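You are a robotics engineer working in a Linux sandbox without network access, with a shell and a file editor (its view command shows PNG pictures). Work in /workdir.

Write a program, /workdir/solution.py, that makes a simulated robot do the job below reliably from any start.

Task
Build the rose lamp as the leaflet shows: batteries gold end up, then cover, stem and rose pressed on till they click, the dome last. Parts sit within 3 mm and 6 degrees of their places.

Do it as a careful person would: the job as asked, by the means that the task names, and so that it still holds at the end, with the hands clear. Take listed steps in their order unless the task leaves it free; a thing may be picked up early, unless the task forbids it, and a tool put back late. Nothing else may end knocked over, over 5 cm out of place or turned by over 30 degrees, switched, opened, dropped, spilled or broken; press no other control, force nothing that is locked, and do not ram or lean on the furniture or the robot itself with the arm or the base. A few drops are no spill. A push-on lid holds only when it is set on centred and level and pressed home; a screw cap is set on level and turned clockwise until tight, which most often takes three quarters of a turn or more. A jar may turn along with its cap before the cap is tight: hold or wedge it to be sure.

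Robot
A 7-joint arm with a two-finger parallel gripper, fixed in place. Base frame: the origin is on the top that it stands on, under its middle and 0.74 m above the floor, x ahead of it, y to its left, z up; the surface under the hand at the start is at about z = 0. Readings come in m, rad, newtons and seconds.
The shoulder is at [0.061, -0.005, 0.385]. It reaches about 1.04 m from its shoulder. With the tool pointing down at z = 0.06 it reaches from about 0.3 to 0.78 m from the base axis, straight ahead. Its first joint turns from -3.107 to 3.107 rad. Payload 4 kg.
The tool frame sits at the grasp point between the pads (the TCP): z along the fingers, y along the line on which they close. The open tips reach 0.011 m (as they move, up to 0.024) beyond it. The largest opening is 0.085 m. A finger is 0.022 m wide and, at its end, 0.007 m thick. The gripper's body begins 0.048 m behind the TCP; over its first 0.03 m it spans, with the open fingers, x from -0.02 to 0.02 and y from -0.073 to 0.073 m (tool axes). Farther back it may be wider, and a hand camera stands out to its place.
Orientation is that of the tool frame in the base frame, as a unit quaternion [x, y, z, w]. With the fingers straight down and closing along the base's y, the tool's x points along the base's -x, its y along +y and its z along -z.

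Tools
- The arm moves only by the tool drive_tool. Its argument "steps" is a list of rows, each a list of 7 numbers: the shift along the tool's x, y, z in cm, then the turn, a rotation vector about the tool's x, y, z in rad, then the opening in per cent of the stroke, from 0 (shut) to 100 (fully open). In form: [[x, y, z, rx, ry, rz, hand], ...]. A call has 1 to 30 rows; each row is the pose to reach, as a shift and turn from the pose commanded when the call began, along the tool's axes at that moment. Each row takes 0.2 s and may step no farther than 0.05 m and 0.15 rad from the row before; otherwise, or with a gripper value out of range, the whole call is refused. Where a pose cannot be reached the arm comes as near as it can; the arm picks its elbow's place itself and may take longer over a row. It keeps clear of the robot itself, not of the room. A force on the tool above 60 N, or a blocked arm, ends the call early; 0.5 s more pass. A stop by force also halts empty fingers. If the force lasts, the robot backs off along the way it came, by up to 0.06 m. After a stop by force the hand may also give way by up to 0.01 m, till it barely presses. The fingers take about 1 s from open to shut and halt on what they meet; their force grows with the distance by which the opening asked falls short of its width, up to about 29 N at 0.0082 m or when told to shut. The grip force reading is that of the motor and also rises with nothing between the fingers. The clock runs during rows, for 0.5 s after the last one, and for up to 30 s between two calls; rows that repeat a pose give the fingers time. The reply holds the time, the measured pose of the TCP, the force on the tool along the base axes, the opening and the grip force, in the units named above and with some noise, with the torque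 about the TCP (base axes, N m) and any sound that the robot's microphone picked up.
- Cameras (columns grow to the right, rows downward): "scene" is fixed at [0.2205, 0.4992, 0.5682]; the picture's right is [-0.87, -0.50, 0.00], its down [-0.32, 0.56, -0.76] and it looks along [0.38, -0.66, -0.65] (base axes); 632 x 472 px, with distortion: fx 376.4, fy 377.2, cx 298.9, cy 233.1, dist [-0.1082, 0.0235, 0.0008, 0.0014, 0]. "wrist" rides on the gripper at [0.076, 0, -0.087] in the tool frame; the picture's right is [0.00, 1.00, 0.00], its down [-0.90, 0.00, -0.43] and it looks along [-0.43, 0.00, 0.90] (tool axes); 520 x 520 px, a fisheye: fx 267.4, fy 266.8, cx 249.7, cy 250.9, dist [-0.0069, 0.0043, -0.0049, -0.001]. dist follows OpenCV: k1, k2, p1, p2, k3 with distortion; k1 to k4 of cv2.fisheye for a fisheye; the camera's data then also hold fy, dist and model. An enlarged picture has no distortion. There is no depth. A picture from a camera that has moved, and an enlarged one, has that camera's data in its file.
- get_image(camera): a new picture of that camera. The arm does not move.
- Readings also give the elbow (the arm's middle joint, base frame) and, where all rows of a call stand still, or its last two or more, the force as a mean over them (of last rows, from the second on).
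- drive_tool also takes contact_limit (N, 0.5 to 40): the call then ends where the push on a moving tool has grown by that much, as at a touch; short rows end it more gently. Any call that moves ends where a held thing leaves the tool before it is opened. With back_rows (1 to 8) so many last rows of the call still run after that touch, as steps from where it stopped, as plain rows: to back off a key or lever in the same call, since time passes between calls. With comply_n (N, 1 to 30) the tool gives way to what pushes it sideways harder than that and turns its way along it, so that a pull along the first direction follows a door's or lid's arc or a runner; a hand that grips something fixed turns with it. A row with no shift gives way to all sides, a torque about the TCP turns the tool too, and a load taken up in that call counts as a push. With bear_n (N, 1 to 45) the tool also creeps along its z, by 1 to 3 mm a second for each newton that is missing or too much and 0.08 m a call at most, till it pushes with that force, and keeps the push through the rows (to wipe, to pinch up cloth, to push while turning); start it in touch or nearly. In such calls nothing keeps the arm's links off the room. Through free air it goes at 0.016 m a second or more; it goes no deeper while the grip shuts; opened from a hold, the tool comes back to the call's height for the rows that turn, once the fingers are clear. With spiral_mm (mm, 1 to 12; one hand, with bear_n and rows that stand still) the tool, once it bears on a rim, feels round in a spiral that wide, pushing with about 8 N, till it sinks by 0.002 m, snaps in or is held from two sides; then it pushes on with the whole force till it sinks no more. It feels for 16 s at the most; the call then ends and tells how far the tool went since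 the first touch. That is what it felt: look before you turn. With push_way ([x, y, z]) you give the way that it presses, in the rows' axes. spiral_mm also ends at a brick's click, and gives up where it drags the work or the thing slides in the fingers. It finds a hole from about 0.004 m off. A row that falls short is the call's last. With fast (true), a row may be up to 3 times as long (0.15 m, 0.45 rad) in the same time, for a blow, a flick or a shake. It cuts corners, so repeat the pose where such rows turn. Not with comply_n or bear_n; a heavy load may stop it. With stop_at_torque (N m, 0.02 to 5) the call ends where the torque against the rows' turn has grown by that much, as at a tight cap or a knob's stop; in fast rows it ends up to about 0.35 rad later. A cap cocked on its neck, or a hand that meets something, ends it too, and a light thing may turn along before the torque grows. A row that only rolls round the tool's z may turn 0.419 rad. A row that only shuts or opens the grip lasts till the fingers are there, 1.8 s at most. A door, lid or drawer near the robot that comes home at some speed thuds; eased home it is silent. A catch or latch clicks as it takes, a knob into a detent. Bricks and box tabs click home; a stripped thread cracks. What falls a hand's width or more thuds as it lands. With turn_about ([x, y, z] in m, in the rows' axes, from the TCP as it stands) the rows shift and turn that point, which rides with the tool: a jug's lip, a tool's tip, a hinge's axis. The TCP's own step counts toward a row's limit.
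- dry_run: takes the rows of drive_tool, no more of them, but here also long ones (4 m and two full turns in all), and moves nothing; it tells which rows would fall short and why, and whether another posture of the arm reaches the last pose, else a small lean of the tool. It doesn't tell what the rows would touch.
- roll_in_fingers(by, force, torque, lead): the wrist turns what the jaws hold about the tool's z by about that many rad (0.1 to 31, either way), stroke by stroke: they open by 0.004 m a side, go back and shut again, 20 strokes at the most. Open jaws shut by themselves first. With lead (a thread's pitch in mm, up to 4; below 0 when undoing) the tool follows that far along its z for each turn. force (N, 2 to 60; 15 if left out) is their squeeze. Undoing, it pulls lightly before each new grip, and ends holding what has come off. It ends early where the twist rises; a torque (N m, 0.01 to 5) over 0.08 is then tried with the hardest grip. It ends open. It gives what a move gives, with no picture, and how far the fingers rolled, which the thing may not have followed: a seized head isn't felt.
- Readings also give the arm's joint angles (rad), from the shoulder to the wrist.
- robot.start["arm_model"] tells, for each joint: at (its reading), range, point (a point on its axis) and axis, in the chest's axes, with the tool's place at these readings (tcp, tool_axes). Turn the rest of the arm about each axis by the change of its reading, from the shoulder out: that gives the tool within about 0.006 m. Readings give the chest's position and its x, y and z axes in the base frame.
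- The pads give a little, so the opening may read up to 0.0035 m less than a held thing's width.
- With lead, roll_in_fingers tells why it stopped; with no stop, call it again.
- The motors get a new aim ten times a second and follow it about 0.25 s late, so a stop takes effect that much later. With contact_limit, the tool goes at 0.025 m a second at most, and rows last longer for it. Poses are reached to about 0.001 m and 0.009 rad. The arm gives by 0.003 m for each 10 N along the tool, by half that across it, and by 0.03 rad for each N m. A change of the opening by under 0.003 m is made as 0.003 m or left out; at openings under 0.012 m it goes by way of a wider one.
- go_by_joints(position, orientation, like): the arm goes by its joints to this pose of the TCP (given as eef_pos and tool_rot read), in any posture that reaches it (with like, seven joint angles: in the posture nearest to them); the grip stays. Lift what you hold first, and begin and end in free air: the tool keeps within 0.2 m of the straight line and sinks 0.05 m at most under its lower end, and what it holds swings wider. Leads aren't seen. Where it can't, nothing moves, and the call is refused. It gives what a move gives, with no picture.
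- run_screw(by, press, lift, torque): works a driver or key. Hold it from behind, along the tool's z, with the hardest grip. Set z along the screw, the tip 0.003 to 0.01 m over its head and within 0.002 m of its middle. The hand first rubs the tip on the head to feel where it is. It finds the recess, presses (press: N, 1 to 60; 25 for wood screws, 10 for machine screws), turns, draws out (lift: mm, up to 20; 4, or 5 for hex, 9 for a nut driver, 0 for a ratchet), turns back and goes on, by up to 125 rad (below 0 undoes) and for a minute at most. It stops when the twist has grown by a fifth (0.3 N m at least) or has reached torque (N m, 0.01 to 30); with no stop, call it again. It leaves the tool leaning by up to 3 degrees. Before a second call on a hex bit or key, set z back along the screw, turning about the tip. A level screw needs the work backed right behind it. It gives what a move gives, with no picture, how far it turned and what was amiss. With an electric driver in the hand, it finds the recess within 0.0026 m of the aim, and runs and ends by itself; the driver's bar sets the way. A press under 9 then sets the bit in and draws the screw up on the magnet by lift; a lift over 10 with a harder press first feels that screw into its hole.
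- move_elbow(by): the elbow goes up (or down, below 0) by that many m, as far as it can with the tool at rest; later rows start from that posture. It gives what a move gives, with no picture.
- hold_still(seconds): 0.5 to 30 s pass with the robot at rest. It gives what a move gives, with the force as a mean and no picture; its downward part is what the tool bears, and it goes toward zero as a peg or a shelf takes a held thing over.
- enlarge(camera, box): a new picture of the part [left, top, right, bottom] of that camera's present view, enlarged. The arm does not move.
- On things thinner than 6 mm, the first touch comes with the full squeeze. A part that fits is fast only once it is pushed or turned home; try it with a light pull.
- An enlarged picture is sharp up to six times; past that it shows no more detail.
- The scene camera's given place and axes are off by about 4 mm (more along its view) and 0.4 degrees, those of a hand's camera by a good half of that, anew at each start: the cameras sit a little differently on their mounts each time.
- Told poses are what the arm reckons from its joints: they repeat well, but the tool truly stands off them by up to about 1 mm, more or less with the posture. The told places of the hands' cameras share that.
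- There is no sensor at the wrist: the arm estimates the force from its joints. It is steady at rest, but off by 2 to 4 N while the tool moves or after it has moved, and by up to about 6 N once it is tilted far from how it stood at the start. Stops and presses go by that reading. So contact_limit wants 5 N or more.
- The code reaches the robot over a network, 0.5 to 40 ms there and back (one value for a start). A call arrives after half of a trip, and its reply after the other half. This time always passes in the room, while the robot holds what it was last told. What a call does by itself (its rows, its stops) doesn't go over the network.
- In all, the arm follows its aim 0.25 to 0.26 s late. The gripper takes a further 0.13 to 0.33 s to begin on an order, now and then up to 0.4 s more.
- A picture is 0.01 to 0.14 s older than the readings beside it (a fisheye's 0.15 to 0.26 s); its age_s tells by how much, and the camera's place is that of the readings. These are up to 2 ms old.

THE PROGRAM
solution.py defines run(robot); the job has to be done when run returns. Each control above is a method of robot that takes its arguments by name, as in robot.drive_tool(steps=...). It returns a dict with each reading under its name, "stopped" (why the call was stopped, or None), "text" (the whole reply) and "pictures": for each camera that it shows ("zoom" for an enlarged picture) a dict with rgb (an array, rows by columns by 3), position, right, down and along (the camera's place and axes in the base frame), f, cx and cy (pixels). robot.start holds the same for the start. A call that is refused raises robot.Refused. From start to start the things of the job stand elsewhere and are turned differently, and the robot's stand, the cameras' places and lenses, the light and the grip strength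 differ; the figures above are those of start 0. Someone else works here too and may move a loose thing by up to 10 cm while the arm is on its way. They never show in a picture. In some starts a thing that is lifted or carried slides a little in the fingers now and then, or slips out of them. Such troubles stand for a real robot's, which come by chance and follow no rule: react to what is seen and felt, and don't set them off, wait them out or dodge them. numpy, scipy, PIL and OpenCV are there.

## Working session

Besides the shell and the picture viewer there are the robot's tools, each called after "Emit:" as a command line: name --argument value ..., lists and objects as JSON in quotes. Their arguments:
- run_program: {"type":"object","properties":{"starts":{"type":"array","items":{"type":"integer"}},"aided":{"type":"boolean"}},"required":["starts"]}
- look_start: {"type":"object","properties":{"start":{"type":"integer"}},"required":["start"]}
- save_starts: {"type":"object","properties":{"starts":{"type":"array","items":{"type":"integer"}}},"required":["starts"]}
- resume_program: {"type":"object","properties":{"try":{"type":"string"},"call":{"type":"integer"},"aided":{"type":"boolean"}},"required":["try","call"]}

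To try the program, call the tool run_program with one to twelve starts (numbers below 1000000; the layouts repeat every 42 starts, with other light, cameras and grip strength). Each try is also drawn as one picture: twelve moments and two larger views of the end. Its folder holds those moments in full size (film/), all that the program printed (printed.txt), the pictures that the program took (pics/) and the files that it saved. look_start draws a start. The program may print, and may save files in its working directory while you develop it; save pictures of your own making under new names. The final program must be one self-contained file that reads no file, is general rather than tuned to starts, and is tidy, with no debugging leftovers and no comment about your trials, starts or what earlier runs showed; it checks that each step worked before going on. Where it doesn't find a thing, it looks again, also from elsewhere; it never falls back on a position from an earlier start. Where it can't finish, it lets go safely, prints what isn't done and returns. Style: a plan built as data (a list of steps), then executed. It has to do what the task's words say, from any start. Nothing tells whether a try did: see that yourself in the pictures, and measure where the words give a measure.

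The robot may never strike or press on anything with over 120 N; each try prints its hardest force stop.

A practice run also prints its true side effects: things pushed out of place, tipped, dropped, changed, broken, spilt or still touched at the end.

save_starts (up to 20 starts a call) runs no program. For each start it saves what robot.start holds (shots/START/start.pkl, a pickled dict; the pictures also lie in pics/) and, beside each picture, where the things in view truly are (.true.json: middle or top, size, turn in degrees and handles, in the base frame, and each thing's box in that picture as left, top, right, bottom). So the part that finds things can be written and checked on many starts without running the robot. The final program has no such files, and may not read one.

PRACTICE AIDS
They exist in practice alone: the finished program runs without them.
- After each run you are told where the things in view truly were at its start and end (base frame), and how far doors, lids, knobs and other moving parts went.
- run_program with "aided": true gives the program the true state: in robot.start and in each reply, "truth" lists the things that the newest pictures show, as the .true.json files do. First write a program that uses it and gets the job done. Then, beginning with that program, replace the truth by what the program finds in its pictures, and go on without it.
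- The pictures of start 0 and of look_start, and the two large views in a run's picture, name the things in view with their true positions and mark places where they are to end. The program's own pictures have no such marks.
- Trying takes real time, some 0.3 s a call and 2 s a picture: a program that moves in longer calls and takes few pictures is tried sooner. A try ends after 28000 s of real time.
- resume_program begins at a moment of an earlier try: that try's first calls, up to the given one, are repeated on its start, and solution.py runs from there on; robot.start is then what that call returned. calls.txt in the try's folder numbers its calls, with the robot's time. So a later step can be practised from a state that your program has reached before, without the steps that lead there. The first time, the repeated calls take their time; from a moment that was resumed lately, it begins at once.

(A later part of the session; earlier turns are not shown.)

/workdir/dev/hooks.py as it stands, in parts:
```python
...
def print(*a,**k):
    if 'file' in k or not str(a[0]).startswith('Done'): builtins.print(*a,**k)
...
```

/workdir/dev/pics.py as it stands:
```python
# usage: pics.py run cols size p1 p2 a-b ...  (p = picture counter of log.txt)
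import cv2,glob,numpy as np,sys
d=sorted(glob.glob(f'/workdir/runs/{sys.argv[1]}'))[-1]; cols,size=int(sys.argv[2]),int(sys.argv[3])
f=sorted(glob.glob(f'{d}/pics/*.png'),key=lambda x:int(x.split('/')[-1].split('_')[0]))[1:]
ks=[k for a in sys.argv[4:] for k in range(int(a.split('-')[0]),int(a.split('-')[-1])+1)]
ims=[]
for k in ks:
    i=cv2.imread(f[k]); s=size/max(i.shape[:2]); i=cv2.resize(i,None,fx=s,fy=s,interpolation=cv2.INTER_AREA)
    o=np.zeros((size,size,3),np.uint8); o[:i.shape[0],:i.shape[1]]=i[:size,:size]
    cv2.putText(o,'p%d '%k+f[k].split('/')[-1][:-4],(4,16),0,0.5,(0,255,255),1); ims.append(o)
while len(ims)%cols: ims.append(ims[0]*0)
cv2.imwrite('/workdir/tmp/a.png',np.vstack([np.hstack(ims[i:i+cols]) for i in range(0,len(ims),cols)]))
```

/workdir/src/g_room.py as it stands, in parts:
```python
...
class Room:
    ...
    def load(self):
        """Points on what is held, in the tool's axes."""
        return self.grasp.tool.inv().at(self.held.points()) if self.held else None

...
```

```bash
cd /workdir && grep -v "drive_tool" runs/013_start0/log.txt | cut -c1-200 | head -130
```

```text
[10 p3 13/17s]   board 3 share 0.55 moved [-1.3 -0.5 -0. ] rot [-0.  -0.   0.2]
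[10 p3 13/17s] fixtures [608.7 159.5  -0. ] 45.151331429549565 [-105.2 -170.     0. ]
[41 p11 70/76s]   measure base True floor 0.0 share 0.86 err[ 0.  -0.8 -0. ] tilt 0/0 yaw 150/150.0 [-0.1 -1.3  0.1  5.9  1.9  2.4]
[51 p13 88/88s]   measure dome True floor 0.0 share 0.49 err[-0.7 -0.  -0.5] tilt 0/0 yaw -0/63.0 
[71 p17 118/108s]   measure battery True floor 0.018 share 0.20 err[-1.1 -0.5 14.3] tilt 0/0 yaw 0/-135.0 
[71 p17 118/108s]   found 7 ['base[442  -3  20]', 'dome[ 410 -201   71]', 'cover[650  60  36]', 'rose[741 137  38]', 'leaf[675 183  42]', 'leaf[632 140  42]', 'battery[517 388  25]', 'battery[490 317 
[71 p17 118/108s] STEP stand battery 1 in its well, gold end up
[85 p21 136/122s]   board 4 share 0.76 moved [ 2.1 -0.2 -0. ] rot [-0.  -0.  -0.1]
[93 p23 148/134s]   measure battery True floor 0.0 share 0.56 err[-0.1  0.1  0.3] tilt 0/0 yaw 0/-40.0 
[103 p25 162/143s]   measure battery True floor 0.0 share 0.60 err[-0.7 -0.2  0.3] tilt 0/0 yaw 0/146.0 
[103 p25 162/143s]   pick battery w14 c0.1 lean 10 roll -0 ease 0.85 op 30 to [433.3 -17.9   6. ]
[114 p26 180/152s]   picked: last look share 0.57 moved [-0.1 -0.2  0. ] rot [-0.  0.  0.] op 14.1 g 29.2
[114 p26 180/152s]   insert c0.1 lean 10 roll -0 ease 0.40 op 30
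[117 p27 184/157s]    hold share 0.48 moved [ 0.4 -0.4 -0.3] rot [ 0.2  0.3 -0. ] err[-0.6 -0.5  0.2] tilt 0/1 yaw 20/166.0
[117 p27 184/157s]    base share 0.91 moved [-0.4  0.1 -0. ] rot [ 0.  -0.  -0.1] err[-0.4 -0.7 -0. ] tilt 0/0 yaw 150/150.0
[120 p28 188/161s]    hold share 0.36 moved [-0.1 -0.  -0.2] rot [ 0.1  0.1 -0. ] err[-0.1  0.2  0.2] tilt 0/1 yaw 19/165.0
[120 p28 188/162s]    base share 0.89 moved [-0.1 -0.2  0. ] rot [ 0. -0.  0.] err[-0.5 -0.9  0. ] tilt 0/0 yaw 150/150.0
[126 p28 201/169s]   inserted False left [0.3 0.4 0.2] F [-0.1, 0.2, 5.2]
[136 p30 213/179s]   seated True share 0.53 moved [0.  0.3 0.5] rot [-0.2 -0.3 -0. ] err[ 0.  -1.2  0.2] tilt 0/0 yaw 150/165.0
[136 p30 213/179s] STEP stand battery 2 in its well, gold end up
[147 p33 226/190s]   board 3 share 0.81 moved [ 1. -1. -0.] rot [-0.   0.  -0.2]
[155 p35 242/201s]   measure battery True floor 0.0 share 0.63 err[0.  0.1 0.3] tilt 0/0 yaw 0/-40.0 
[155 p35 242/202s]   pick battery w14 c0.1 lean 10 roll -0 ease 0.81 op 30 to [459.2  -3.    6. ]
[166 p36 259/210s]   picked: last look share 0.63 moved [-0. -0. -0.] rot [-0.  0.  0.] op 14.1 g 28.6
[166 p36 259/210s]   insert c0.1 lean 10 roll -0 ease 0.47 op 30
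[169 p37 264/215s]    hold share 0.40 moved [-0.2 -0.1 -0.6] rot [ 0.1  0.4 -0. ] err[-0.2 -0.1  0.1] tilt 0/1 yaw -36/-76.0
[169 p37 264/215s]    base share 0.85 moved [-0.   0.3  0. ] rot [ 0.   0.  -0.1] err[-0.3 -0.7 -0. ] tilt 0/0 yaw 150/150.0
[172 p38 268/219s]    hold share 0.44 moved [ 0.  -0.  -0.1] rot [ 0.1  0.  -0. ] err[-0.5 -0.5  0. ] tilt 0/1 yaw -36/-76.0
[172 p38 268/220s]    base share 0.79 moved [ 0.1 -0.2 -0. ] rot [0. 0. 0.] err[-0.2 -0.9 -0. ] tilt 0/0 yaw 150/150.0
[178 p38 281/226s]   inserted False left [ 0.  -0.3  0.6] F [-0.8, -0.7, 3.6]
[186 p40 291/237s]   seated True share 0.57 moved [-0.2 -0.5 -0.3] rot [0.1 0.  0. ] err[-0.4  0.4  0.2] tilt 0/0 yaw 150/-76.0
[186 p40 291/237s] STEP stand battery 3 in its well, gold end up
[195 p43 302/249s]   board 3 share 0.79 moved [-0.7 -0.5 -0. ] rot [ 0.  -0.  -0.3]
[203 p45 316/261s]   measure battery True floor 0.018 share 0.19 err[-0.4 -0.3 14.3] tilt 0/0 yaw 0/-135.0 
[203 p45 316/261s]   pick battery w14 c0.1 lean 10 roll -0 ease 0.70 op 30 to [433.3  12.5   6. ]
[214 p46 334/270s] TROUBLE the fingers did not shut on the battery
[227 p49 347/283s]   board 3 share 0.82 moved [ 0.6  0.6 -0. ] rot [ 0.  -0.   0.5]
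[236 p51 363/294s]   measure leaf True floor 0.018 share 0.52 err[ 0.3 -0.1  0. ] tilt 0/0 yaw 44/-135.0 
[260 p57 400/320s]   measure battery True floor 0.018 share 0.19 err[-0.9  0.1 14.3] tilt 0/0 yaw 0/-135.0 
[260 p57 400/321s]   pick battery w14 c0.1 lean 10 roll -0 ease 0.70 op 30 to [433.3  12.5   6. ]
[273 p58 418/331s] TROUBLE the fingers did not shut on the battery
[288 p61 434/343s]   board 3 share 0.80 moved [ 0.1  0.2 -0. ] rot [ 0.  -0.   0.1]
[306 p65 462/363s]   measure battery True floor 0.018 share 0.43 err[-0.9  0.1  0.3] tilt 0/0 yaw 0/-135.0 
[306 p65 462/364s]   pick battery w14 c0.1 lean 10 roll -0 ease 0.67 op 30 to [433.3  12.5   6. ]
[317 p66 479/372s]   picked: last look share 0.50 moved [ 0.  0. -0.] rot [0. 0. 0.] op 14.1 g 29.2
[317 p66 479/372s]   insert c0.2 lean 10 roll -0 ease 0.28 op 30
[320 p67 483/376s]    hold share 0.74 moved [ 0.4  0.3 -0. ] rot [ 0.1  0.4 -0. ] err[ 0.1 -0.5 -0.3] tilt 0/1 yaw -94/131.0
[320 p67 483/377s]    base share 0.89 moved [-0.4  0.2  0. ] rot [0. 0. 0.] err[-0.4 -0.4 -0. ] tilt 0/0 yaw 150/150.0
[323 p68 487/380s]    hold share 0.55 moved [-0.3 -0.3 -0. ] rot [ 0.1  0.1 -0. ] err[-0.2  0.6  0.4] tilt 0/1 yaw -94/131.0
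[323 p68 487/381s]    base share 0.88 moved [0.  0.3 0. ] rot [-0.  0. -0.] err[-0.4 -0.1 -0. ] tilt 0/0 yaw 150/150.0
[329 p68 500/387s]   inserted False left [-0.2 -0.2  0.2] F [0.2, -0.3, 2.0]
[339 p70 514/396s]   seated True share 0.64 moved [ 0.4 -0.1 -0.1] rot [ 0.1 -0.4 -0. ] err[-0.  -0.6  0.2] tilt 0/0 yaw 150/131.0
[339 p70 514/396s] STEP press the cover on
[348 p73 524/405s]   board 3 share 0.74 moved [-0.3 -0.9 -0. ] rot [ 0.  -0.  -0.5]
[357 p75 541/415s]   measure leaf True floor 0.018 share 0.66 err[-0.5 -0.4  0. ] tilt 0/0 yaw 45/-135.0 
[365 p77 552/424s]   measure cover True floor 0.018 share 0.32 err[-0.6  0.2 -0.5] tilt 0/0 yaw 0/-135.0 
[365 p77 552/424s]   pick cover w60 c0.1 lean 10 roll 0 ease 0.83 op 76 to [441.8  -2.7  34. ]
[376 p78 571/434s]   picked: last look share 0.30 moved [ 0.  0. -0.] rot [-0. -0. -0.] op 60.4 g 28.2
[376 p78 571/434s]   insert c0.1 lean 10 roll -0 ease 0.41 op 76
[379 p79 574/439s]    hold share 0.52 moved [-2.3  0.2  1.6] rot [-0.1 -1.5  0. ] err[-1.2 -0.4 -0.5] tilt 1/0 yaw -57/168.0
[379 p79 574/439s]    base share 0.82 moved [-0.3 -0.1  0. ] rot [ 0.   0.  -0.4] err[-0.5 -0.8 -0. ] tilt 0/0 yaw 150/150.0
[382 p80 578/442s]    hold share 0.53 moved [-0.  -0.1  0.4] rot [-0.   0.6  0. ] err[-2.   0.1 -1.3] tilt 1/2 yaw -57/168.0
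[382 p80 578/442s]    base share 0.80 moved [-0.   0.2 -0. ] rot [0.  0.  0.2] err[-0.6 -0.5 -0. ] tilt 0/0 yaw 150/150.0
[389 p81 585/449s]    hold share 0.52 moved [ 0.2 -0.   0.4] rot [-0.   0.2  0. ] err[-1.7 -0.7 -1.6] tilt 0/1 yaw -57/168.0
[389 p81 585/449s]    base share 0.86 moved [ 0.1 -0.3 -0. ] rot [0.  0.  0.2] err[-0.5 -0.8 -0. ] tilt 0/0 yaw 150/150.0
[395 p81 594/455s]   inserted True left [-1.1 -0.  -1.3] F [0.0, -1.3, 0.4]
[405 p83 605/462s]   seated True share 0.39 moved [ 0.4 -0.2 -0.1] rot [-0.5 -0.3 -0. ] err[-0.1 -0.5 -0.5] tilt 0/0 yaw 150/168.0
[405 p83 605/462s] STEP press the stem on
[420 p86 621/472s]   board 3 share 0.71 moved [-0.   2.3 -0. ] rot [-0.  -0.   0.1]
[430 p88 640/482s]   measure stem True floor 0.0 share 0.67 err[ 0.1 -0.6  0. ] tilt 90/91 yaw -19/-19.0 
[430 p88 640/494s]   pick stem w12 c0.1 lean 10 roll 0 ease 0.51 op 28 to [419.  489.1   6. ]
[441 p89 669/505s]   picked: last look share 0.73 moved [0.  0.1 0. ] rot [0.  0.  0.1] op 12.5 g 28.9
[441 p89 669/515s]   put down c0.1 lean 10 roll 0 ease 0.76 op 28 [419.  489.1   6. ] [ 0.5 -0.9  0. ]
[446 p90 685/525s]    hold share 0.84 moved [0.1 0.5 1.1] rot [-0.   0.1  0. ] err[ 0.5 -0.1 -0.4] tilt 90/91 yaw -60/-81.0
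[467 p94 716/549s]   board 4 share 0.71 moved [ 0.1 -0.1 -0. ] rot [-0. -0.  0.]
[475 p96 729/559s]   measure stem False floor 0.0 share 0.71 err[ 19. -51.   0.] tilt 90/91 yaw -60/-148.0 
[475 p96 729/559s] TROUBLE a part is no longer where it was
[486 p99 743/570s]   board 3 share 0.72 moved [-0.5 -2.2 -0. ] rot [ 0. -0. -0.]
[505 p105 771/596s]   measure stem True floor 0.0 share 0.84 err[-0.2  0.1 -0. ] tilt 90/91 yaw -62/-148.0 
[505 p105 771/596s]   found 7 ['stem[411 521   6]'] missing []
[511 p107 779/603s]   measure stem True floor 0.0 share 0.62 err[-0.1  0.1  0. ] tilt 90/91 yaw -62/-148.0 
[511 p107 779/604s]   pick stem w12 c0.8 lean 50 roll 0 ease 0.55 op 28 to [441.9  -2.5  60. ]
[524 p108 800/614s]   picked: last look share 0.66 moved [-0.2 -0.1  0. ] rot [0.  0.  0.3] op 11.8 g 28.9
[524 p108 800/614s]   insert c0.5 lean 40 roll -0 ease 0.89 op 28
[530 p109 810/623s]    hold share 1.00 moved [0.2 0.4 0.3] rot [-0.1 -0.1  0. ] err[-0.1 -0.8 -0.2] tilt 1/2 yaw 117/-52.0
[530 p109 810/623s]    base share 0.68 moved [-0.4  0.3  0. ] rot [ 0.  -0.   0.1] err[-0.5 -0.2  0. ] tilt 0/0 yaw 150/150.0
[533 p110 813/628s]    hold share 0.76 moved [-0.2  0.1  0.2] rot [-0.1  0.   0. ] err[-0.6 -0.7 -0.4] tilt 0/1 yaw 116/-53.0
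[533 p110 813/628s]    base share 0.67 moved [-0.  0.  0.] rot [ 0.   0.  -0.1] err[-0.5 -0.1  0. ] tilt 0/0 yaw 150/150.0
[539 p110 823/635s]   inserted True left [ 0.4 -0.3 -0.4] F [-2.7, -1.8, 13.9]
[549 p112 837/646s]   seated True share 0.67 moved [ 0.1 -0.1  0.3] rot [-0.5 -0.   0. ] err[-0.  -0.5  0. ] tilt 0/1 yaw 150/-52.0
[549 p112 837/646s] STEP push leaf 1 into its slot
[562 p115 851/657s]   board 3 share 0.77 moved [ 0.5  2.  -0. ] rot [-0. -0.  0.]
[572 p117 869/670s]   measure leaf True floor 0.018 share 0.64 err[-0.3 -0.9  0. ] tilt 0/0 yaw 44/-135.0 
[572 p117 869/671s]   pick leaf w2 c0.2 lean 20 roll 0 ease 0.72 op 18 to [474.8 -21.6  22. ]
[583 p118 886/679s]   picked: last look share 0.67 moved [0.1 0.2 0. ] rot [-0.  -0.   0.9] op 1.9 g 22.5
[583 p118 886/679s]   insert c0.2 lean 20 roll -0 ease 0.65 op 18
[586 p119 892/685s]    hold share 0.54 moved [-1.  -0.1 -0. ] rot [ 0.  -0.4 -0. ] err[-0.5 -0.3  0.1] tilt 1/0 yaw 150/-30.0
[586 p119 892/685s]    base share 0.89 moved [ 0.3 -0.7  0. ] rot [0.  0.  0.2] err[ 0.3 -1.2  0. ] tilt 0/0 yaw 150/150.0
[589 p120 896/689s]    hold share 0.32 moved [ 0.  -0.  -0.2] rot [-0.   0.1  0. ] err[ 0.1 -0.9  0. ] tilt 0/0 yaw 150/-30.0
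[589 p120 896/689s]    base share 0.88 moved [-0.  -0.2 -0. ] rot [-0.   0.   0.1] err[ 0.3 -1.5  0. ] tilt 0/0 yaw 150/150.0
[594 p120 904/695s]   inserted False left [0.  0.4 0.8] F [-0.3, -1.0, 5.4]
[604 p122 919/706s]   seated True share 0.66 moved [ 1.  -0.4  0.4] rot [-0.2 -0.7  0.2] err[-0.9  0.5  0. ] tilt 0/0 yaw 150/-30.0
[604 p122 919/706s] STEP push leaf 2 into its slot
[615 p125 932/718s]   board 3 share 0.59 moved [ 0.6 -1.6 -0. ] rot [ 0.  0. -0.]
[624 p127 947/731s]   measure rose True floor 0.018 share 0.21 err[-0.5 -0.5  0. ] tilt 0/0 yaw -0/5.0 
[632 p129 961/741s]   measure leaf True floor 0.018 share 0.69 err[-0.  -0.6  0. ] tilt 0/0 yaw 44/-135.0 
[632 p129 961/741s]   pick leaf w2 c0.2 lean 20 roll -0 ease 0.61 op 18 to [409.2  16.4  22. ]
[646 p130 987/753s]   picked: last look share 0.73 moved [0.  0.1 0. ] rot [ 0. -0.  0.] op 1.9 g 22.4
[646 p130 987/753s]   insert c0.2 lean 20 roll -0 ease 0.54 op 18
[649 p131 992/758s]    hold share 0.59 moved [-1.5 -0.2 -0.1] rot [ 0.1 -0.7 -0. ] err[-0.3 -0.2  0.4] tilt 1/0 yaw -30/150.0
[649 p131 992/758s]    base share 0.93 moved [-0.7 -0.4  0. ] rot [-0.   0.  -0.1] err[-0.6 -1.   0. ] tilt 0/0 yaw 150/150.0
[652 p132 996/763s]    hold share 0.58 moved [-0.5 -0.2 -0.1] rot [ 0.1 -0.2 -0. ] err[-0.2 -1.4 -0. ] tilt 0/1 yaw -30/150.0
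[652 p132 996/764s]    base share 0.93 moved [-0. -0.  0.] rot [-0.   0.   0.1] err[-0.6 -1.   0. ] tilt 0/0 yaw 150/150.0
[655 p132 1002/768s]   inserted False left [-0.2 -0.1  0.8] F [1.3, 0.6, 5.4]
[665 p134 1016/779s]   seated True share 0.71 moved [0.7 0.1 0.1] rot [-0.1 -0.3 -0.6] err[-0.3 -0.7  0. ] tilt 0/0 yaw 151/150.0
[665 p134 1016/779s] STEP press the rose on
[674 p137 1027/791s]   board 3 share 0.66 moved [-0.4  0.1 -0. ] rot [ 0.   0.  -0.1]
[682 p139 1041/803s]   measure rose True floor 0.018 share 0.17 err[-0.6 -1.   0. ] tilt 0/0 yaw 0/5.0 
[688 p141 1050/813s]   measure rose True floor 0.018 share 0.20 err[-0.6 -1.5  0. ] tilt 0/0 yaw -0/5.0 
[688 p141 1050/814s]   pick rose w43 c0.1 lean 10 roll -0 ease 0.71 op 59 to [441.8  -2.3  93. ]
[702 p142 1075/825s]   picked: last look share 0.20 moved [0.6 0.2 0. ] rot [ 0. -0.  0.] op 41.4 g 29.0
[702 p142 1075/825s]   insert c0.1 lean 10 roll -0 ease 0.58 op 59
[705 p143 1081/830s]    hold share 0.36 moved [-1.   0.1 -0. ] rot [ 0.  -1.4 -0. ] err[0.4 0.2 0.5] tilt 2/0 yaw 129/135.0
[705 p143 1081/830s]    base share 0.89 moved [-0.1 -0.4  0. ] rot [0.  0.  0.1] err[-0.4 -0.7  0. ] tilt 0/0 yaw 151/150.0
[708 p144 1084/834s]    hold share 0.39 moved [-1.  -0.1  0.1] rot [ 0.  -0.9  0. ] err[0.4 0.  0. ] tilt 1/2 yaw 129/134.0
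[708 p144 1084/834s]    base share 0.91 moved [0.1 0.5 0. ] rot [0. 0. 0.] err[-0.3 -0.2  0. ] tilt 0/0 yaw 151/150.0
[714 p144 1094/843s]   inserted True left [ 0.5  0.2 -0. ] F [-1.5, -1.5, 13.5]
[724 p146 1108/853s]   seated True share 0.37 moved [0.3 0.3 1.5] rot [ 1.2  0.8 -0. ] err[-0.2 -0.3  0. ] tilt 0/1 yaw 151/135.0
[724 p146 1108/853s] STEP set the dome over it all
[737 p149 1122/865s]   board 3 share 0.70 moved [-0.5  1.  -0. ] rot [-0.  0.  0.]
```

```bash
cd /workdir && grep -v "drive_tool" runs/013_start0/log.txt | cut -c1-200 | sed -n '131,150p'; echo; grep -n "" runs/013_start20/log.txt | grep -v drive_tool | cut -c1-190 | awk '/STEP press the stem/{f=1} f' | head -20; echo; grep -n "" runs/013_start23/log.txt | cut -c1-190 | awk '/STEP press the rose/{f=1} f' | head -90
```

```text
[747 p151 1135/876s]   measure dome True floor 0.0 share 0.48 err[-0.5 -0.2 -0.5] tilt 0/0 yaw -0/63.0 
[747 p151 1135/877s]   pick dome w20 c0.1 lean 10 roll -0 ease 0.67 op 36 to [441.8  -2.3  27. ]
[758 p152 1153/886s]   picked: last look share 0.52 moved [-0.1  0.1 -0. ] rot [0. 0. 0.] op 20.1 g 28.5
[758 p152 1153/886s]   insert c0.1 lean 10 roll -0 ease 0.67 op 36
[758 p152 1153/886s] TROUBLE no clear way leads there
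[766 p154 1164/895s]   board 2 share 0.95 moved [-1.1 -0.5 -0. ] rot [-0. -0. -0.]
[766 p154 1164/897s] TROUBLE the base can't be seen from anywhere
[773 p156 1173/905s]   board 2 share 0.96 moved [ 0.3 -0.2 -0. ] rot [-0. -0. -0.]
[773 p156 1173/907s] TROUBLE the base can't be seen from anywhere
[780 p158 1182/916s]   board 2 share 0.96 moved [-0.   0.1 -0. ] rot [-0. -0.  0.]
[780 p158 1182/917s] TROUBLE the base can't be seen from anywhere
[787 p160 1191/926s]   board 2 share 0.95 moved [-0.2 -0.1 -0. ] rot [-0. -0.  0.]
[787 p160 1191/928s] TROUBLE the base can't be seen from anywhere
[794 p162 1200/937s]   board 2 share 0.95 moved [-0.2  0.2 -0. ] rot [-0. -0.  0.]
[794 p162 1200/938s] TROUBLE the base can't be seen from anywhere
[801 p164 1208/946s]   board 2 share 0.94 moved [-0.1 -0.1 -0. ] rot [-0. -0.  0.]
[801 p164 1208/948s] TROUBLE the base can't be seen from anywhere
[808 p166 1217/956s]   board 2 share 0.97 moved [ 0.2  0.1 -0. ] rot [-0. -0. -0.]
[808 p166 1217/958s] TROUBLE the base can't be seen from anywhere
[815 p168 1226/965s]   board 2 share 0.94 moved [ 0.1 -0.2 -0. ] rot [-0. -0. -0.]

68:[333 p75 522/383s] STEP press the stem on
69:[342 p78 532/390s]   board 3 share 0.69 moved [-0.   0.1 -0. ] rot [0.  0.  0.1]
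70:[342 p78 532/400s] TROUBLE the rose can't be seen from anywhere
71:[353 p81 555/410s]   board 3 share 0.63 moved [-0.4 -0.1 -0. ] rot [ 0. -0.  0.]
72:[353 p81 555/419s] TROUBLE the rose can't be seen from anywhere
73:[364 p84 578/430s]   board 3 share 0.64 moved [ 0.3  0.2 -0. ] rot [ 0. -0.  0.]
74:[364 p84 578/439s] TROUBLE the rose can't be seen from anywhere
75:[375 p87 599/449s]   board 3 share 0.62 moved [-0.1 -0.2 -0. ] rot [ 0. -0. -0.]
76:[375 p87 599/457s] TROUBLE the rose can't be seen from anywhere
77:[387 p90 622/468s]   board 3 share 0.67 moved [ 0.1  0.2 -0. ] rot [ 0. -0. -0.]
78:[387 p90 622/475s] TROUBLE the rose can't be seen from anywhere
79:[398 p93 643/485s]   board 3 share 0.63 moved [-0.  -0.3 -0. ] rot [ 0. -0.  0.]
80:[398 p93 643/492s] TROUBLE the rose can't be seen from anywhere
81:[409 p96 663/504s]   board 3 share 0.64 moved [ 0.   0.1 -0. ] rot [ 0. -0.  0.]
82:[409 p96 663/511s] TROUBLE the rose can't be seen from anywhere
83:[420 p99 684/522s]   board 3 share 0.65 moved [-0.1  0.  -0. ] rot [ 0. -0. -0.]
84:[420 p99 684/530s] TROUBLE the rose can't be seen from anywhere
85:[431 p102 706/542s]   board 3 share 0.64 moved [ 0.1  0.  -0. ] rot [ 0. -0.  0.]
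86:[431 p102 706/550s] TROUBLE the rose can't be seen from anywhere
87:[442 p105 727/561s]   board 3 share 0.65 moved [-0.1  0.  -0. ] rot [ 0. -0. -0.]

105:[498 p102 775/556s] STEP press the rose on
106:[509 p105 787/565s]   board 3 share 0.64 moved [-0.1  0.1 -0. ] rot [-0. -0.  0.]
107:[517 p107 800/575s]   measure rose True floor 0.0 share 0.55 err[-0.4 -0.2 -0. ] tilt 180/180 yaw 180/-60.0 
108:[517 p107 800/580s]   pick rose w43 c0.8 lean 50 roll -0 ease 0.63 op 59 to [417.3 400.   21. ]
109:[527 p108 827/594s]   picked: last look share 0.43 moved [ 0.1 -0.  -0. ] rot [-0. -0.  0.] op 43.3 g 42.3
110:[527 p108 827/598s]   put down c0.6 lean 40 roll 2 ease 0.84 op 59 [417.3 400.   21. ] [-0.9  0.5  0. ]
111:[532 p109 839/606s]    hold share 0.36 moved [0.2 0.1 1.4] rot [-0.  -0.8 -0. ] err[-0.9  0.4  0.4] tilt 89/90 yaw 150/-121.0
112:[534 p109 845/609s]       drive_tool {'contact_limit': 5} p [405.4 407.5  33.2] F [0.2, 0.9, 3.6] op 43.3  touch 
113:[545 p112 860/620s]   board 3 share 0.73 moved [-1.  -0.3 -0. ] rot [ 0.  -0.   0.1]
114:[553 p114 871/631s]   measure rose True floor 0.0 share 0.22 err[-6.1  5.2  2. ] tilt 0/59 yaw 0/-171.0 
115:[561 p116 882/640s]   measure rose True floor 0.0 share 0.20 err[-5.6  5.1  2. ] tilt 0/59 yaw 0/-171.0 
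116:[561 p116 882/641s]   pick rose w43 c0.1 lean 10 roll -0 ease 0.77 op 59 to [466.   15.4  93. ]
117:[572 p117 899/649s] TROUBLE the fingers did not shut on the rose
118:[583 p120 914/661s]   board 3 share 0.76 moved [-0.2  0.3 -0. ] rot [-0.  -0.   0.1]
119:[589 p122 924/671s]   measure base True floor 0.0 share 0.81 err[-0.1  0.3 -0. ] tilt 0/0 yaw 8/39.0 [ 0.6 -1.6  4.   2.1 -4.9  0.1]
120:[597 p124 939/681s]   measure dome True floor 0.0 share 0.48 err[ 0.7  0.5 -0.5] tilt 0/0 yaw -0/-19.0 
121:[606 p126 956/693s]   measure rose True floor 0.0 share 0.20 err[0.7 0.4 3. ] tilt 90/59 yaw 152/-172.0 
122:[606 p126 956/693s]   pick rose w43 c0.6 lean 40 roll -0 ease 0.51 op 59 to [465.9  15.3  93. ]
123:[619 p127 982/704s]   picked: last look share 0.17 moved [-0.1  0.   0. ] rot [ 0.   0.  -0.2] op 41.4 g 42.7
124:[619 p127 982/704s]   insert c0.8 lean 50 roll 0 ease 0.80 op 59
125:[624 p128 991/713s]    hold share 0.38 moved [ 1.4 -0.   0.8] rot [-0.  -0.1  0. ] err[-0.3 -4.  -2.5] tilt 0/30 yaw 93/112.0
126:[624 p128 991/714s]    base share 0.53 moved [-0.8  1.4  0. ] rot [0.  0.  0.3] err[-0.9  1.7 -0. ] tilt 0/0 yaw 8/39.0
127:[627 p129 995/718s]    hold share 0.29 moved [0.3 0.  0.2] rot [-0.  -0.1  0. ] err[-0.5 -4.5 -1.7] tilt 0/30 yaw 93/112.0
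128:[627 p129 995/719s]    base share 0.60 moved [ 0.2 -0.3  0. ] rot [ 0.   0.  -0.1] err[-0.8  1.4 -0. ] tilt 0/0 yaw 8/39.0
129:[633 p129 1005/728s]       drive_tool {'bear_n': 14} p [465.8   6.7 134.8] F [-0.7, 1.2, 14.0] op 41.4  
130:[634 p129 1007/730s]       drive_tool {'bear_n': 18} p [465.6   7.5 134.6] F [-1.1, 1.1, 18.2] op 41.4  
131:[635 p129 1010/733s]       drive_tool {'bear_n': 22} p [465.8   7.7 134.3] F [-1.8, 1.6, 22.7] op 41.4  
132:[635 p129 1010/733s]   inserted False left [-0.   1.3 -0.6] F [-1.8, 1.6, 22.7]
133:[641 p129 1026/739s]       drive_tool {'bear_n': 14} p [465.3  16.  127.9] F [-1.4, -0.9, 7.8] op 0.0  
134:[642 p129 1029/741s]       drive_tool {'bear_n': 18} p [467.2  16.  127.4] F [-2.5, -0.4, 19.2] op 0.0  
135:[643 p129 1032/744s]       drive_tool {'bear_n': 22} p [467.6  16.2 127.4] F [-2.0, -1.4, 20.9] op 0.0  
136:[644 p129 1034/745s]       drive_tool {'bear_n': 30} p [468.6  16.2 127.4] F [-3.5, -0.3, 28.5] op 0.0  
137:[653 p131 1048/755s]   seated False share 0.03 moved [-1.5  0.4  0.4] rot [-0.1 -0.8 -0. ] err[  12.4 -129.2   95.4] tilt 1/59 yaw 8/135.0
138:[653 p131 1048/755s] TROUBLE the rose does not sit right
139:[661 p133 1057/762s]   board 2 share 0.87 moved [ 0.2 -1.3 -0. ] rot [ 0.   0.  -0.2]
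140:[670 p135 1071/775s]   measure base True floor 0.0 share 0.80 err[-0.   0.1 -0. ] tilt 0/0 yaw 40/39.0 [ 0.6 -1.6  4.   2.1 -4.9  0.1]
141:[680 p137 1085/785s]   measure rose False floor 0.0 share 0.80 err[  12.4 -129.2   95.4] tilt 1/59 yaw 8/135.0 
142:[692 p141 1101/801s]   found 6 ['rose[456 147  21]'] missing []
143:[700 p143 1114/811s]   measure rose True floor 0.0 share 0.18 err[2.3 1.3 3. ] tilt 90/59 yaw -115/135.0 
144:[700 p143 1114/812s]   pick rose w43 c0.6 lean 21 roll -5 ease 0.20 op 59 to [466.   15.1  93. ]
145:[713 p144 1138/823s]   picked: last look share 0.19 moved [0.1 0.3 0. ] rot [-0.   0.   0.2] op 42.2 g 41.6
146:[713 p144 1138/823s]   insert c1.6 lean 70 roll -0 ease 0.71 op 59
147:[718 p145 1148/831s]    hold share 0.33 moved [-0.1  0.  -0. ] rot [-0.  -0.1  0. ] err[ 0.7  3.5 -3.4] tilt 0/31 yaw -71/155.0
148:[718 p145 1148/831s]    base share 0.33 moved [ 0.5 -0.1  0. ] rot [-0.   0.  -0.9] err[ 0.4  0.  -0. ] tilt 0/0 yaw 39/39.0
149:[721 p146 1151/835s]    hold share 0.45 moved [ 0.1 -0.   0.4] rot [ 0.  -0.1 -0. ] err[ 0.4  2.7 -2.9] tilt 0/31 yaw -71/155.0
150:[721 p146 1151/835s]    base share 0.79 moved [ 0.2 -1.6  0. ] rot [ 0.  -0.   0.2] err[ 0.6 -1.5 -0. ] tilt 0/0 yaw 39/39.0
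151:[727 p146 1161/844s]       drive_tool {'bear_n': 14} p [463.4  25.  127. ] F [-0.3, 2.9, 14.3] op 42.2  
152:[728 p146 1164/846s]       drive_tool {'bear_n': 18} p [464.5  24.6 126.8] F [-1.8, 2.4, 16.9] op 42.2  
153:[729 p146 1166/848s]       drive_tool {'bear_n': 22} p [464.8  24.4 126.6] F [-1.9, 1.9, 22.8] op 42.2  
154:[729 p146 1166/848s]   inserted False left [ 1.2 -1.1 -1.4] F [-1.9, 1.9, 22.8]
155:[730 p146 1169/850s]       drive_tool {} p [464.3  24.7 127.5] F [-0.9, 2.7, 0.0] op 58.9  thud
156:[735 p146 1185/856s]       drive_tool {'bear_n': 14} p [466.7  13.  128.1] F [-1.2, -0.7, 5.4] op 0.0  
157:[736 p146 1187/857s]       drive_tool {'bear_n': 18} p [468.5  13.1 127.7] F [-2.1, -0.6, 19.0] op 0.0  
158:[737 p146 1190/859s]       drive_tool {'bear_n': 22} p [469.2  13.3 127.6] F [-2.0, -0.1, 22.5] op 0.0  
159:[738 p146 1192/861s]       drive_tool {'bear_n': 30} p [470.   13.6 127.5] F [-3.1, -0.4, 28.5] op 0.0  
160:[747 p148 1204/871s]   seated False share 0.08 moved [-0.2  0.8 -0.6] rot [-0.4  0.1  0. ] err[ -9.1 127.1  94.4] tilt 0/59 yaw 39/161.0
161:[747 p148 1204/871s] TROUBLE the rose does not sit right
162:[755 p150 1214/877s]   board 2 share 0.69 moved [ 0.6  0.9 -0. ] rot [-0.  0.  0.]
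163:[763 p152 1225/885s]   measure rose False floor 0.0 share 0.69 err[ -9.1 127.1  94.4] tilt 0/59 yaw 39/161.0 
164:[779 p156 1243/899s]   found 6 ['rose[ 479 -110   21]'] missing []
165:[788 p158 1260/909s]   measure rose True floor 0.0 share 0.14 err[ 1.9 -0.4  3. ] tilt 90/59 yaw 128/161.0 
166:[788 p158 1260/915s]   pick rose w43 c0.1 lean 10 roll 0 ease 0.42 op 59 to [417.3 400.   21. ]
167:[799 p159 1284/924s]   picked: last look share 0.13 moved [-0.1 -0.1  0. ] rot [ 0.   0.  -0.6] op 41.0 g 42.2
168:[799 p159 1284/929s]   put down c0.1 lean 10 roll -0 ease 0.52 op 59 [417.3 400.   21. ] [-0.9  0.5  0. ]
169:[802 p160 1296/935s]    hold share 0.20 moved [-0.5  0.8 -1. ] rot [0.1 0.3 0.2] err[ 4.  -2.2  1.6] tilt 90/55 yaw 150/174.0
170:[816 p163 1318/947s]   board 3 share 0.74 moved [ 0.   0.5 -0. ] rot [-0.  0. -0.]
171:[832 p167 1340/962s]   measure rose True floor 0.0 share 0.17 err[ 2.4 -0.   3. ] tilt 90/59 yaw 150/170.0 
172:[832 p167 1340/963s]   pick rose w43 c0.6 lean 40 roll -0 ease 0.53 op 59 to [466.1  15.1  93. ]
173:[845 p168 1363/973s]   picked: last look share 0.16 moved [-0.1  0.   0. ] rot [ 0.   0.  -0.1] op 41.4 g 42.9
174:[845 p168 1363/973s]   insert c0.8 lean 50 roll -0 ease 0.79 op 59
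175:[848 p169 1368/978s]    hold share 0.12 moved [-0. -0. -0.] rot [-0. -0.  0.] err[-1.4  3.1 -2.4] tilt 0/29 yaw -88/-73.0
176:[848 p169 1368/978s]    base share 0.88 moved [-0.3 -1.2  0. ] rot [ 0.   0.  -0.4] err[-0.2 -1.2 -0. ] tilt 0/0 yaw 38/39.0
177:[851 p170 1372/982s]    hold share 0.22 moved [-0.2  0.2 -0.1] rot [-0. -0.  0.] err[-0.4  2.5 -2.6] tilt 0/29 yaw -89/-73.0
178:[851 p170 1372/982s]    base share 0.83 moved [ 0.4 -0.   0. ] rot [ 0.  0. -0.] err[ 0.2 -1.2 -0. ] tilt 0/0 yaw 38/39.0
179:[857 p170 1382/989s]       drive_tool {'bear_n': 14} p [466.3  23.3 132.1] F [0.8, 1.1, 13.1] op 41.4  
180:[858 p170 1384/991s]       drive_tool {'bear_n': 18} p [467.   23.8 132. ] F [0.6, 1.5, 17.6] op 41.4  
181:[859 p170 1387/993s]       drive_tool {'bear_n': 22} p [467.3  23.6 131.7] F [0.7, 1.4, 21.6] op 41.4  
182:[859 p170 1387/993s]   inserted False left [ 1.5 -0.5 -0.7] F [0.7, 1.4, 21.6]
183:[860 p170 1390/995s]       drive_tool {} p [467.1  23.4 132.5] F [-0.2, 1.2, 0.7] op 58.9  thud
184:[865 p170 1406/1000s]       drive_tool {'bear_n': 14} p [465.5  13.6 127.8] F [-0.6, 0.2, 5.3] op 0.0  
185:[866 p170 1409/1002s]       drive_tool {'bear_n': 18} p [468.1  14.3 127.6] F [-3.0, -1.0, 18.9] op 0.0  
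186:[867 p170 1411/1004s]       drive_tool {'bear_n': 22} p [468.2  14.3 127.5] F [-2.7, -0.5, 21.7] op 0.0  
187:[868 p170 1414/1005s]       drive_tool {'bear_n': 30} p [468.7  14.3 127.3] F [-4.5, -0.2, 30.0] op 0.0  
188:[877 p172 1426/1014s]   seated False share 0.07 moved [ 0.9  1.  -0.9] rot [-0.8  0.7  0. ] err[-38.4  93.7  92.1] tilt 1/83 yaw 38/-30.0
189:[877 p172 1426/1014s] TROUBLE the rose does not sit right
190:[887 p174 1438/1022s]   board 2 share 0.84 moved [ 0.3 -0.8 -0. ] rot [0.  0.  0.1]
191:[896 p176 1453/1033s]   measure base True floor 0.0 share 0.78 err[-0. -0.  0.] tilt 0/0 yaw 40/39.0 [ 0.6 -1.6  4.   2.1 -4.9  0.1]
192:[904 p178 1465/1040s]   measure rose False floor 0.0 share 0.78 err[-38.4  93.7  92.1] tilt 1/83 yaw 38/-30.0 
193:[920 p182 1484/1054s]   found 6 ['rose[507 -75  21]'] missing []
194:[928 p184 1499/1064s]   measure rose True floor 0.0 share 0.29 err[1.1 0.7 1. ] tilt 90/83 yaw 108/-30.0 
```

```bash
cd /workdir && python3 dev/pics.py 013_start0 4 400 16-17 44-46 64-66
```

```text
(no output)
```

View /workdir/tmp/a.png

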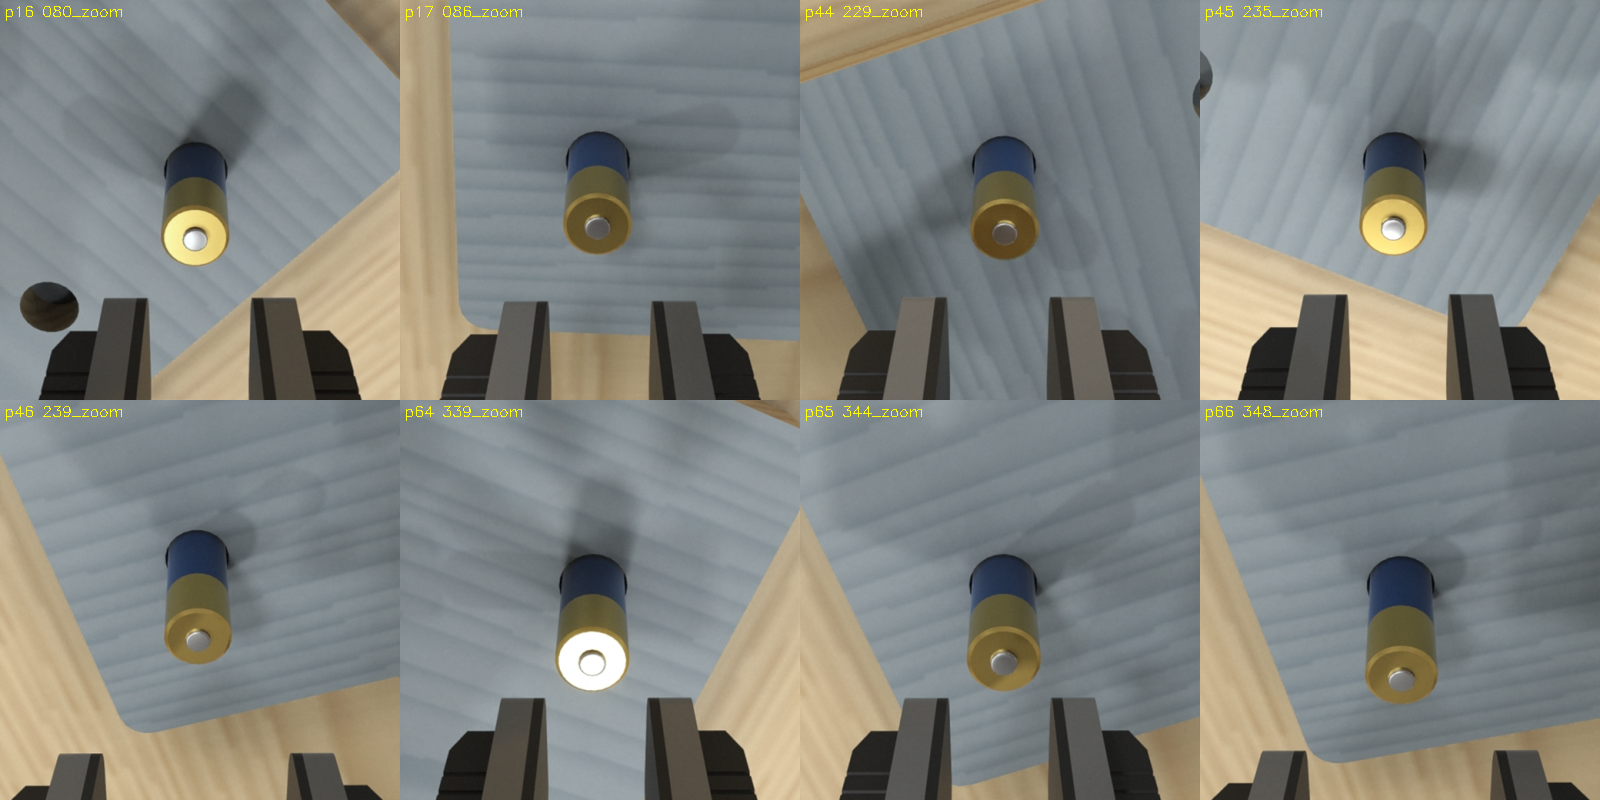

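```bash
cd /workdir && cat dev/t_plan.py dev/load.py; cat runs/013_start23/printed.txt | tail -12; ls runs/013_start23; head -8 runs/013_start20/log.txt | cut -c1-400; python3 - <<'E'
import json
for s in (0,20):
    for t in json.load(open(f'/workdir/shots/{s}/pics/000_scene.true.json')):
        print(s,{k:t[k] for k in t if k!='box'}) if isinstance(t,dict) else print(t)
E
```

```text
from t_find import *
def world(s):
    d=start(s); t=truth(s); r=Room(Chain(d))
    c=np.array(t['battery cover'][0]['centre']); y=rad(t['leaf pick'][0]['yaw']); B=Pose([*(c-rot_z(y)@[0.045,0.1,0])[:2],0],rot_z(y))
    r.board=B; r.leaflet=B@Pose([0.1,0.167,0])
    l=B.inv().at(GRID); r.table=((l[...,1]>-0.43)&(l[...,1]<0.16)&(l[...,0]>-0.4)&(l[...,0]<0.45)).astype(np.uint8)
    for n,k in NAMES.items():
        for u in t.get(k,[]):
            th=Thing(n,ORIGIN); tilt=90 if 80<u['tilt']<100 else u['tilt']; R=rot_z(rad(u['yaw']))@rot_y(rad(tilt))
            th.pose=Pose(np.array(u['centre'])-R[:,2]*th.length/2,R)
            if tilt==0: th.pose.p[2]=u['foot_top_z'][0]
            r.things.append(th)
    return r
def desc(r,pl,m):
    out=''
    for P in (m.start,m.end):
        st=pl.stance(m.grasp,P); T=st.tool
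        out+=' [c%.1f pitch %.0f ease %.2f op %.0f]'%(st.cost,-np.degrees(np.arctan2(-T.R[2,0],-T.R[2,2]))*-1,r.chain.ease(T),1000*(st.opening-m.grasp.width))
    return 'w%.0f'%(1000*m.grasp.width)+out
if __name__=='__main__':
  SEATS=[('battery',w+UP*0.006) for w in WELLS]+[('cover',UP*0.034),('stem',UP*0.06)]+[('leaf',x+UP*0.022) for x in SLOTS]+[('rose',UP*0.093),('dome',UP*0.027)]
  for s in eval(sys.argv[1]):
    r=world(s); t0=time.time()
    for n,p in SEATS:
        if not r.loose(n): print(s,'no',n); continue
        seat=r.base.pose@Pose(p)
        th=min(r.loose(n),key=lambda t:getattr(Planner(r,t).move(t.pose,seat),'cost',99))
        for k in range(4):
            pl=Planner(r,th); m=pl.next_move(seat)
            if m is None: print(s,n,'NO MOVE'); break
            if m.cost>float(sys.argv[2]) or m.end is not seat or k: print(s,n,'r %.2f'%np.hypot(*th.pose.p[:2]),'%.2f'%m.cost,'seat' if m.end is seat else 'rest tilt %.0f'%np.degrees(angle_between(m.end.axis,UP)),desc(r,pl,m))
            th.pose=m.end
            if m.end is seat: break
        th.pose=seat; th.seat=Pose(p)
    if time.time()-t0>15: print(s,'time %.0f'%(time.time()-t0))
import json,glob,cv2,numpy as np,pickle,sys,os
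def src(*names):
    g={}
    code=''.join(open(f).read() for f in sorted(glob.glob('/workdir/src/*.py')) if not names or os.path.basename(f)[0] in names)
    open('/workdir/tmp/all.py','w').write(code)
    exec(compile(code,'/workdir/tmp/all.py','exec'),g); return g
def data(run,name):
    d=sorted(glob.glob(f'/workdir/runs/{run}*'))[-1]
    f=glob.glob(f'{d}/pics/{name}*.png')[0]
    j=json.load(open(f[:-4]+'.json')); j['rgb']=cv2.imread(f)[:,:,::-1].copy(); return j
def tile(ims,cols,size,out='/workdir/tmp/a.png'):
    r=[]
    for i in ims:
        s=size/max(i.shape[:2]); i=cv2.resize(i,None,fx=s,fy=s,interpolation=cv2.INTER_AREA if s<1 else cv2.INTER_LINEAR)
        o=np.zeros((size,size,3),np.uint8); o[:i.shape[0],:i.shape[1]]=i[:size,:size,::-1]; r.append(o)
    while len(r)%cols: r.append(r[0]*0)
    cv2.imwrite(out,np.vstack([np.hstack(r[i:i+cols]) for i in range(0,len(r),cols)]))
np.set_printoptions(precision=4,suppress=True,linewidth=170)
def overlay(shape,pose,v,blockers=(),col=(0,255,255),im=None):
    im=v.rgb.copy() if im is None else im
    local,n,i,o=shape.outline(v,pose,[*blockers,*v.blockers])
    for p in v.pixels(pose.at(local)): cv2.circle(im,(int(round(p[0]*16)),int(round(p[1]*16))),14,col,-1,cv2.LINE_AA,4)
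    return im
def truth(s):
    out={}
    for f in sorted(glob.glob(f'/workdir/shots/{s}/pics/*.true.json')):
        for t in json.load(open(f))['things']:
            if not any(np.allclose(t['centre'],u['centre']) for u in out.get(t['name'],[])): out.setdefault(t['name'],[]).append(t)
    return out
def start(s): return pickle.load(open(f'/workdir/shots/{s}/start.pkl','rb'))
press the rose on: the fingers did not shut on the rose
press the rose on: the rose does not sit right
press the rose on: the rose does not sit right
press the rose on: the rose does not sit right
calls.txt
film
film.png
fits.pkl
log.txt
pics
printed.txt
solution.py
[10 p3 13/14s]   board 3 share 0.72 moved [0.2 0.  0. ] rot [-0.  0. -0.]
[10 p3 13/14s] fixtures [575.2 200.    0. ] 44.98428529911195 [-102.6 -173.2   -0. ]
[43 p11 68/68s]   measure base True floor 0.0 share 0.77 err[-0.2 -0.3 -0. ] tilt 0/0 yaw 138/18.0 [2.7 1.  5.4 2.2 2.9 2. ]
[49 p13 84/78s]   measure battery True floor 0.0 share 0.50 err[-0.5 -0.3  0.2] tilt 0/0 yaw -0/143.0 
[49 p13 84/78s]   found 7 ['base[384  68  20]', 'cover[618  91  36]', 'rose[723 225  20]', 'leaf[643 216  42]', 'leaf[599 175  42]', 'battery[613 331  25]', 'battery[654 327  25]', 'stem[686 258   6]'] missing ['dome', 'battery']
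[58 p16 100/89s]   measure dome True floor 0.0 share 0.48 err[-0.8  0.1 -0.5] tilt 0/0 yaw 0/-59.0 
[64 p18 114/99s]   measure battery True floor 0.0 share 0.49 err[-1.2 -0.8  0.2] tilt 0/0 yaw -0/165.0 
[64 p18 114/99s]   found 1 ['dome[ 368 -180   72]', 'battery[589 357  25]'] missing []
time_s
things
time_s
things
```

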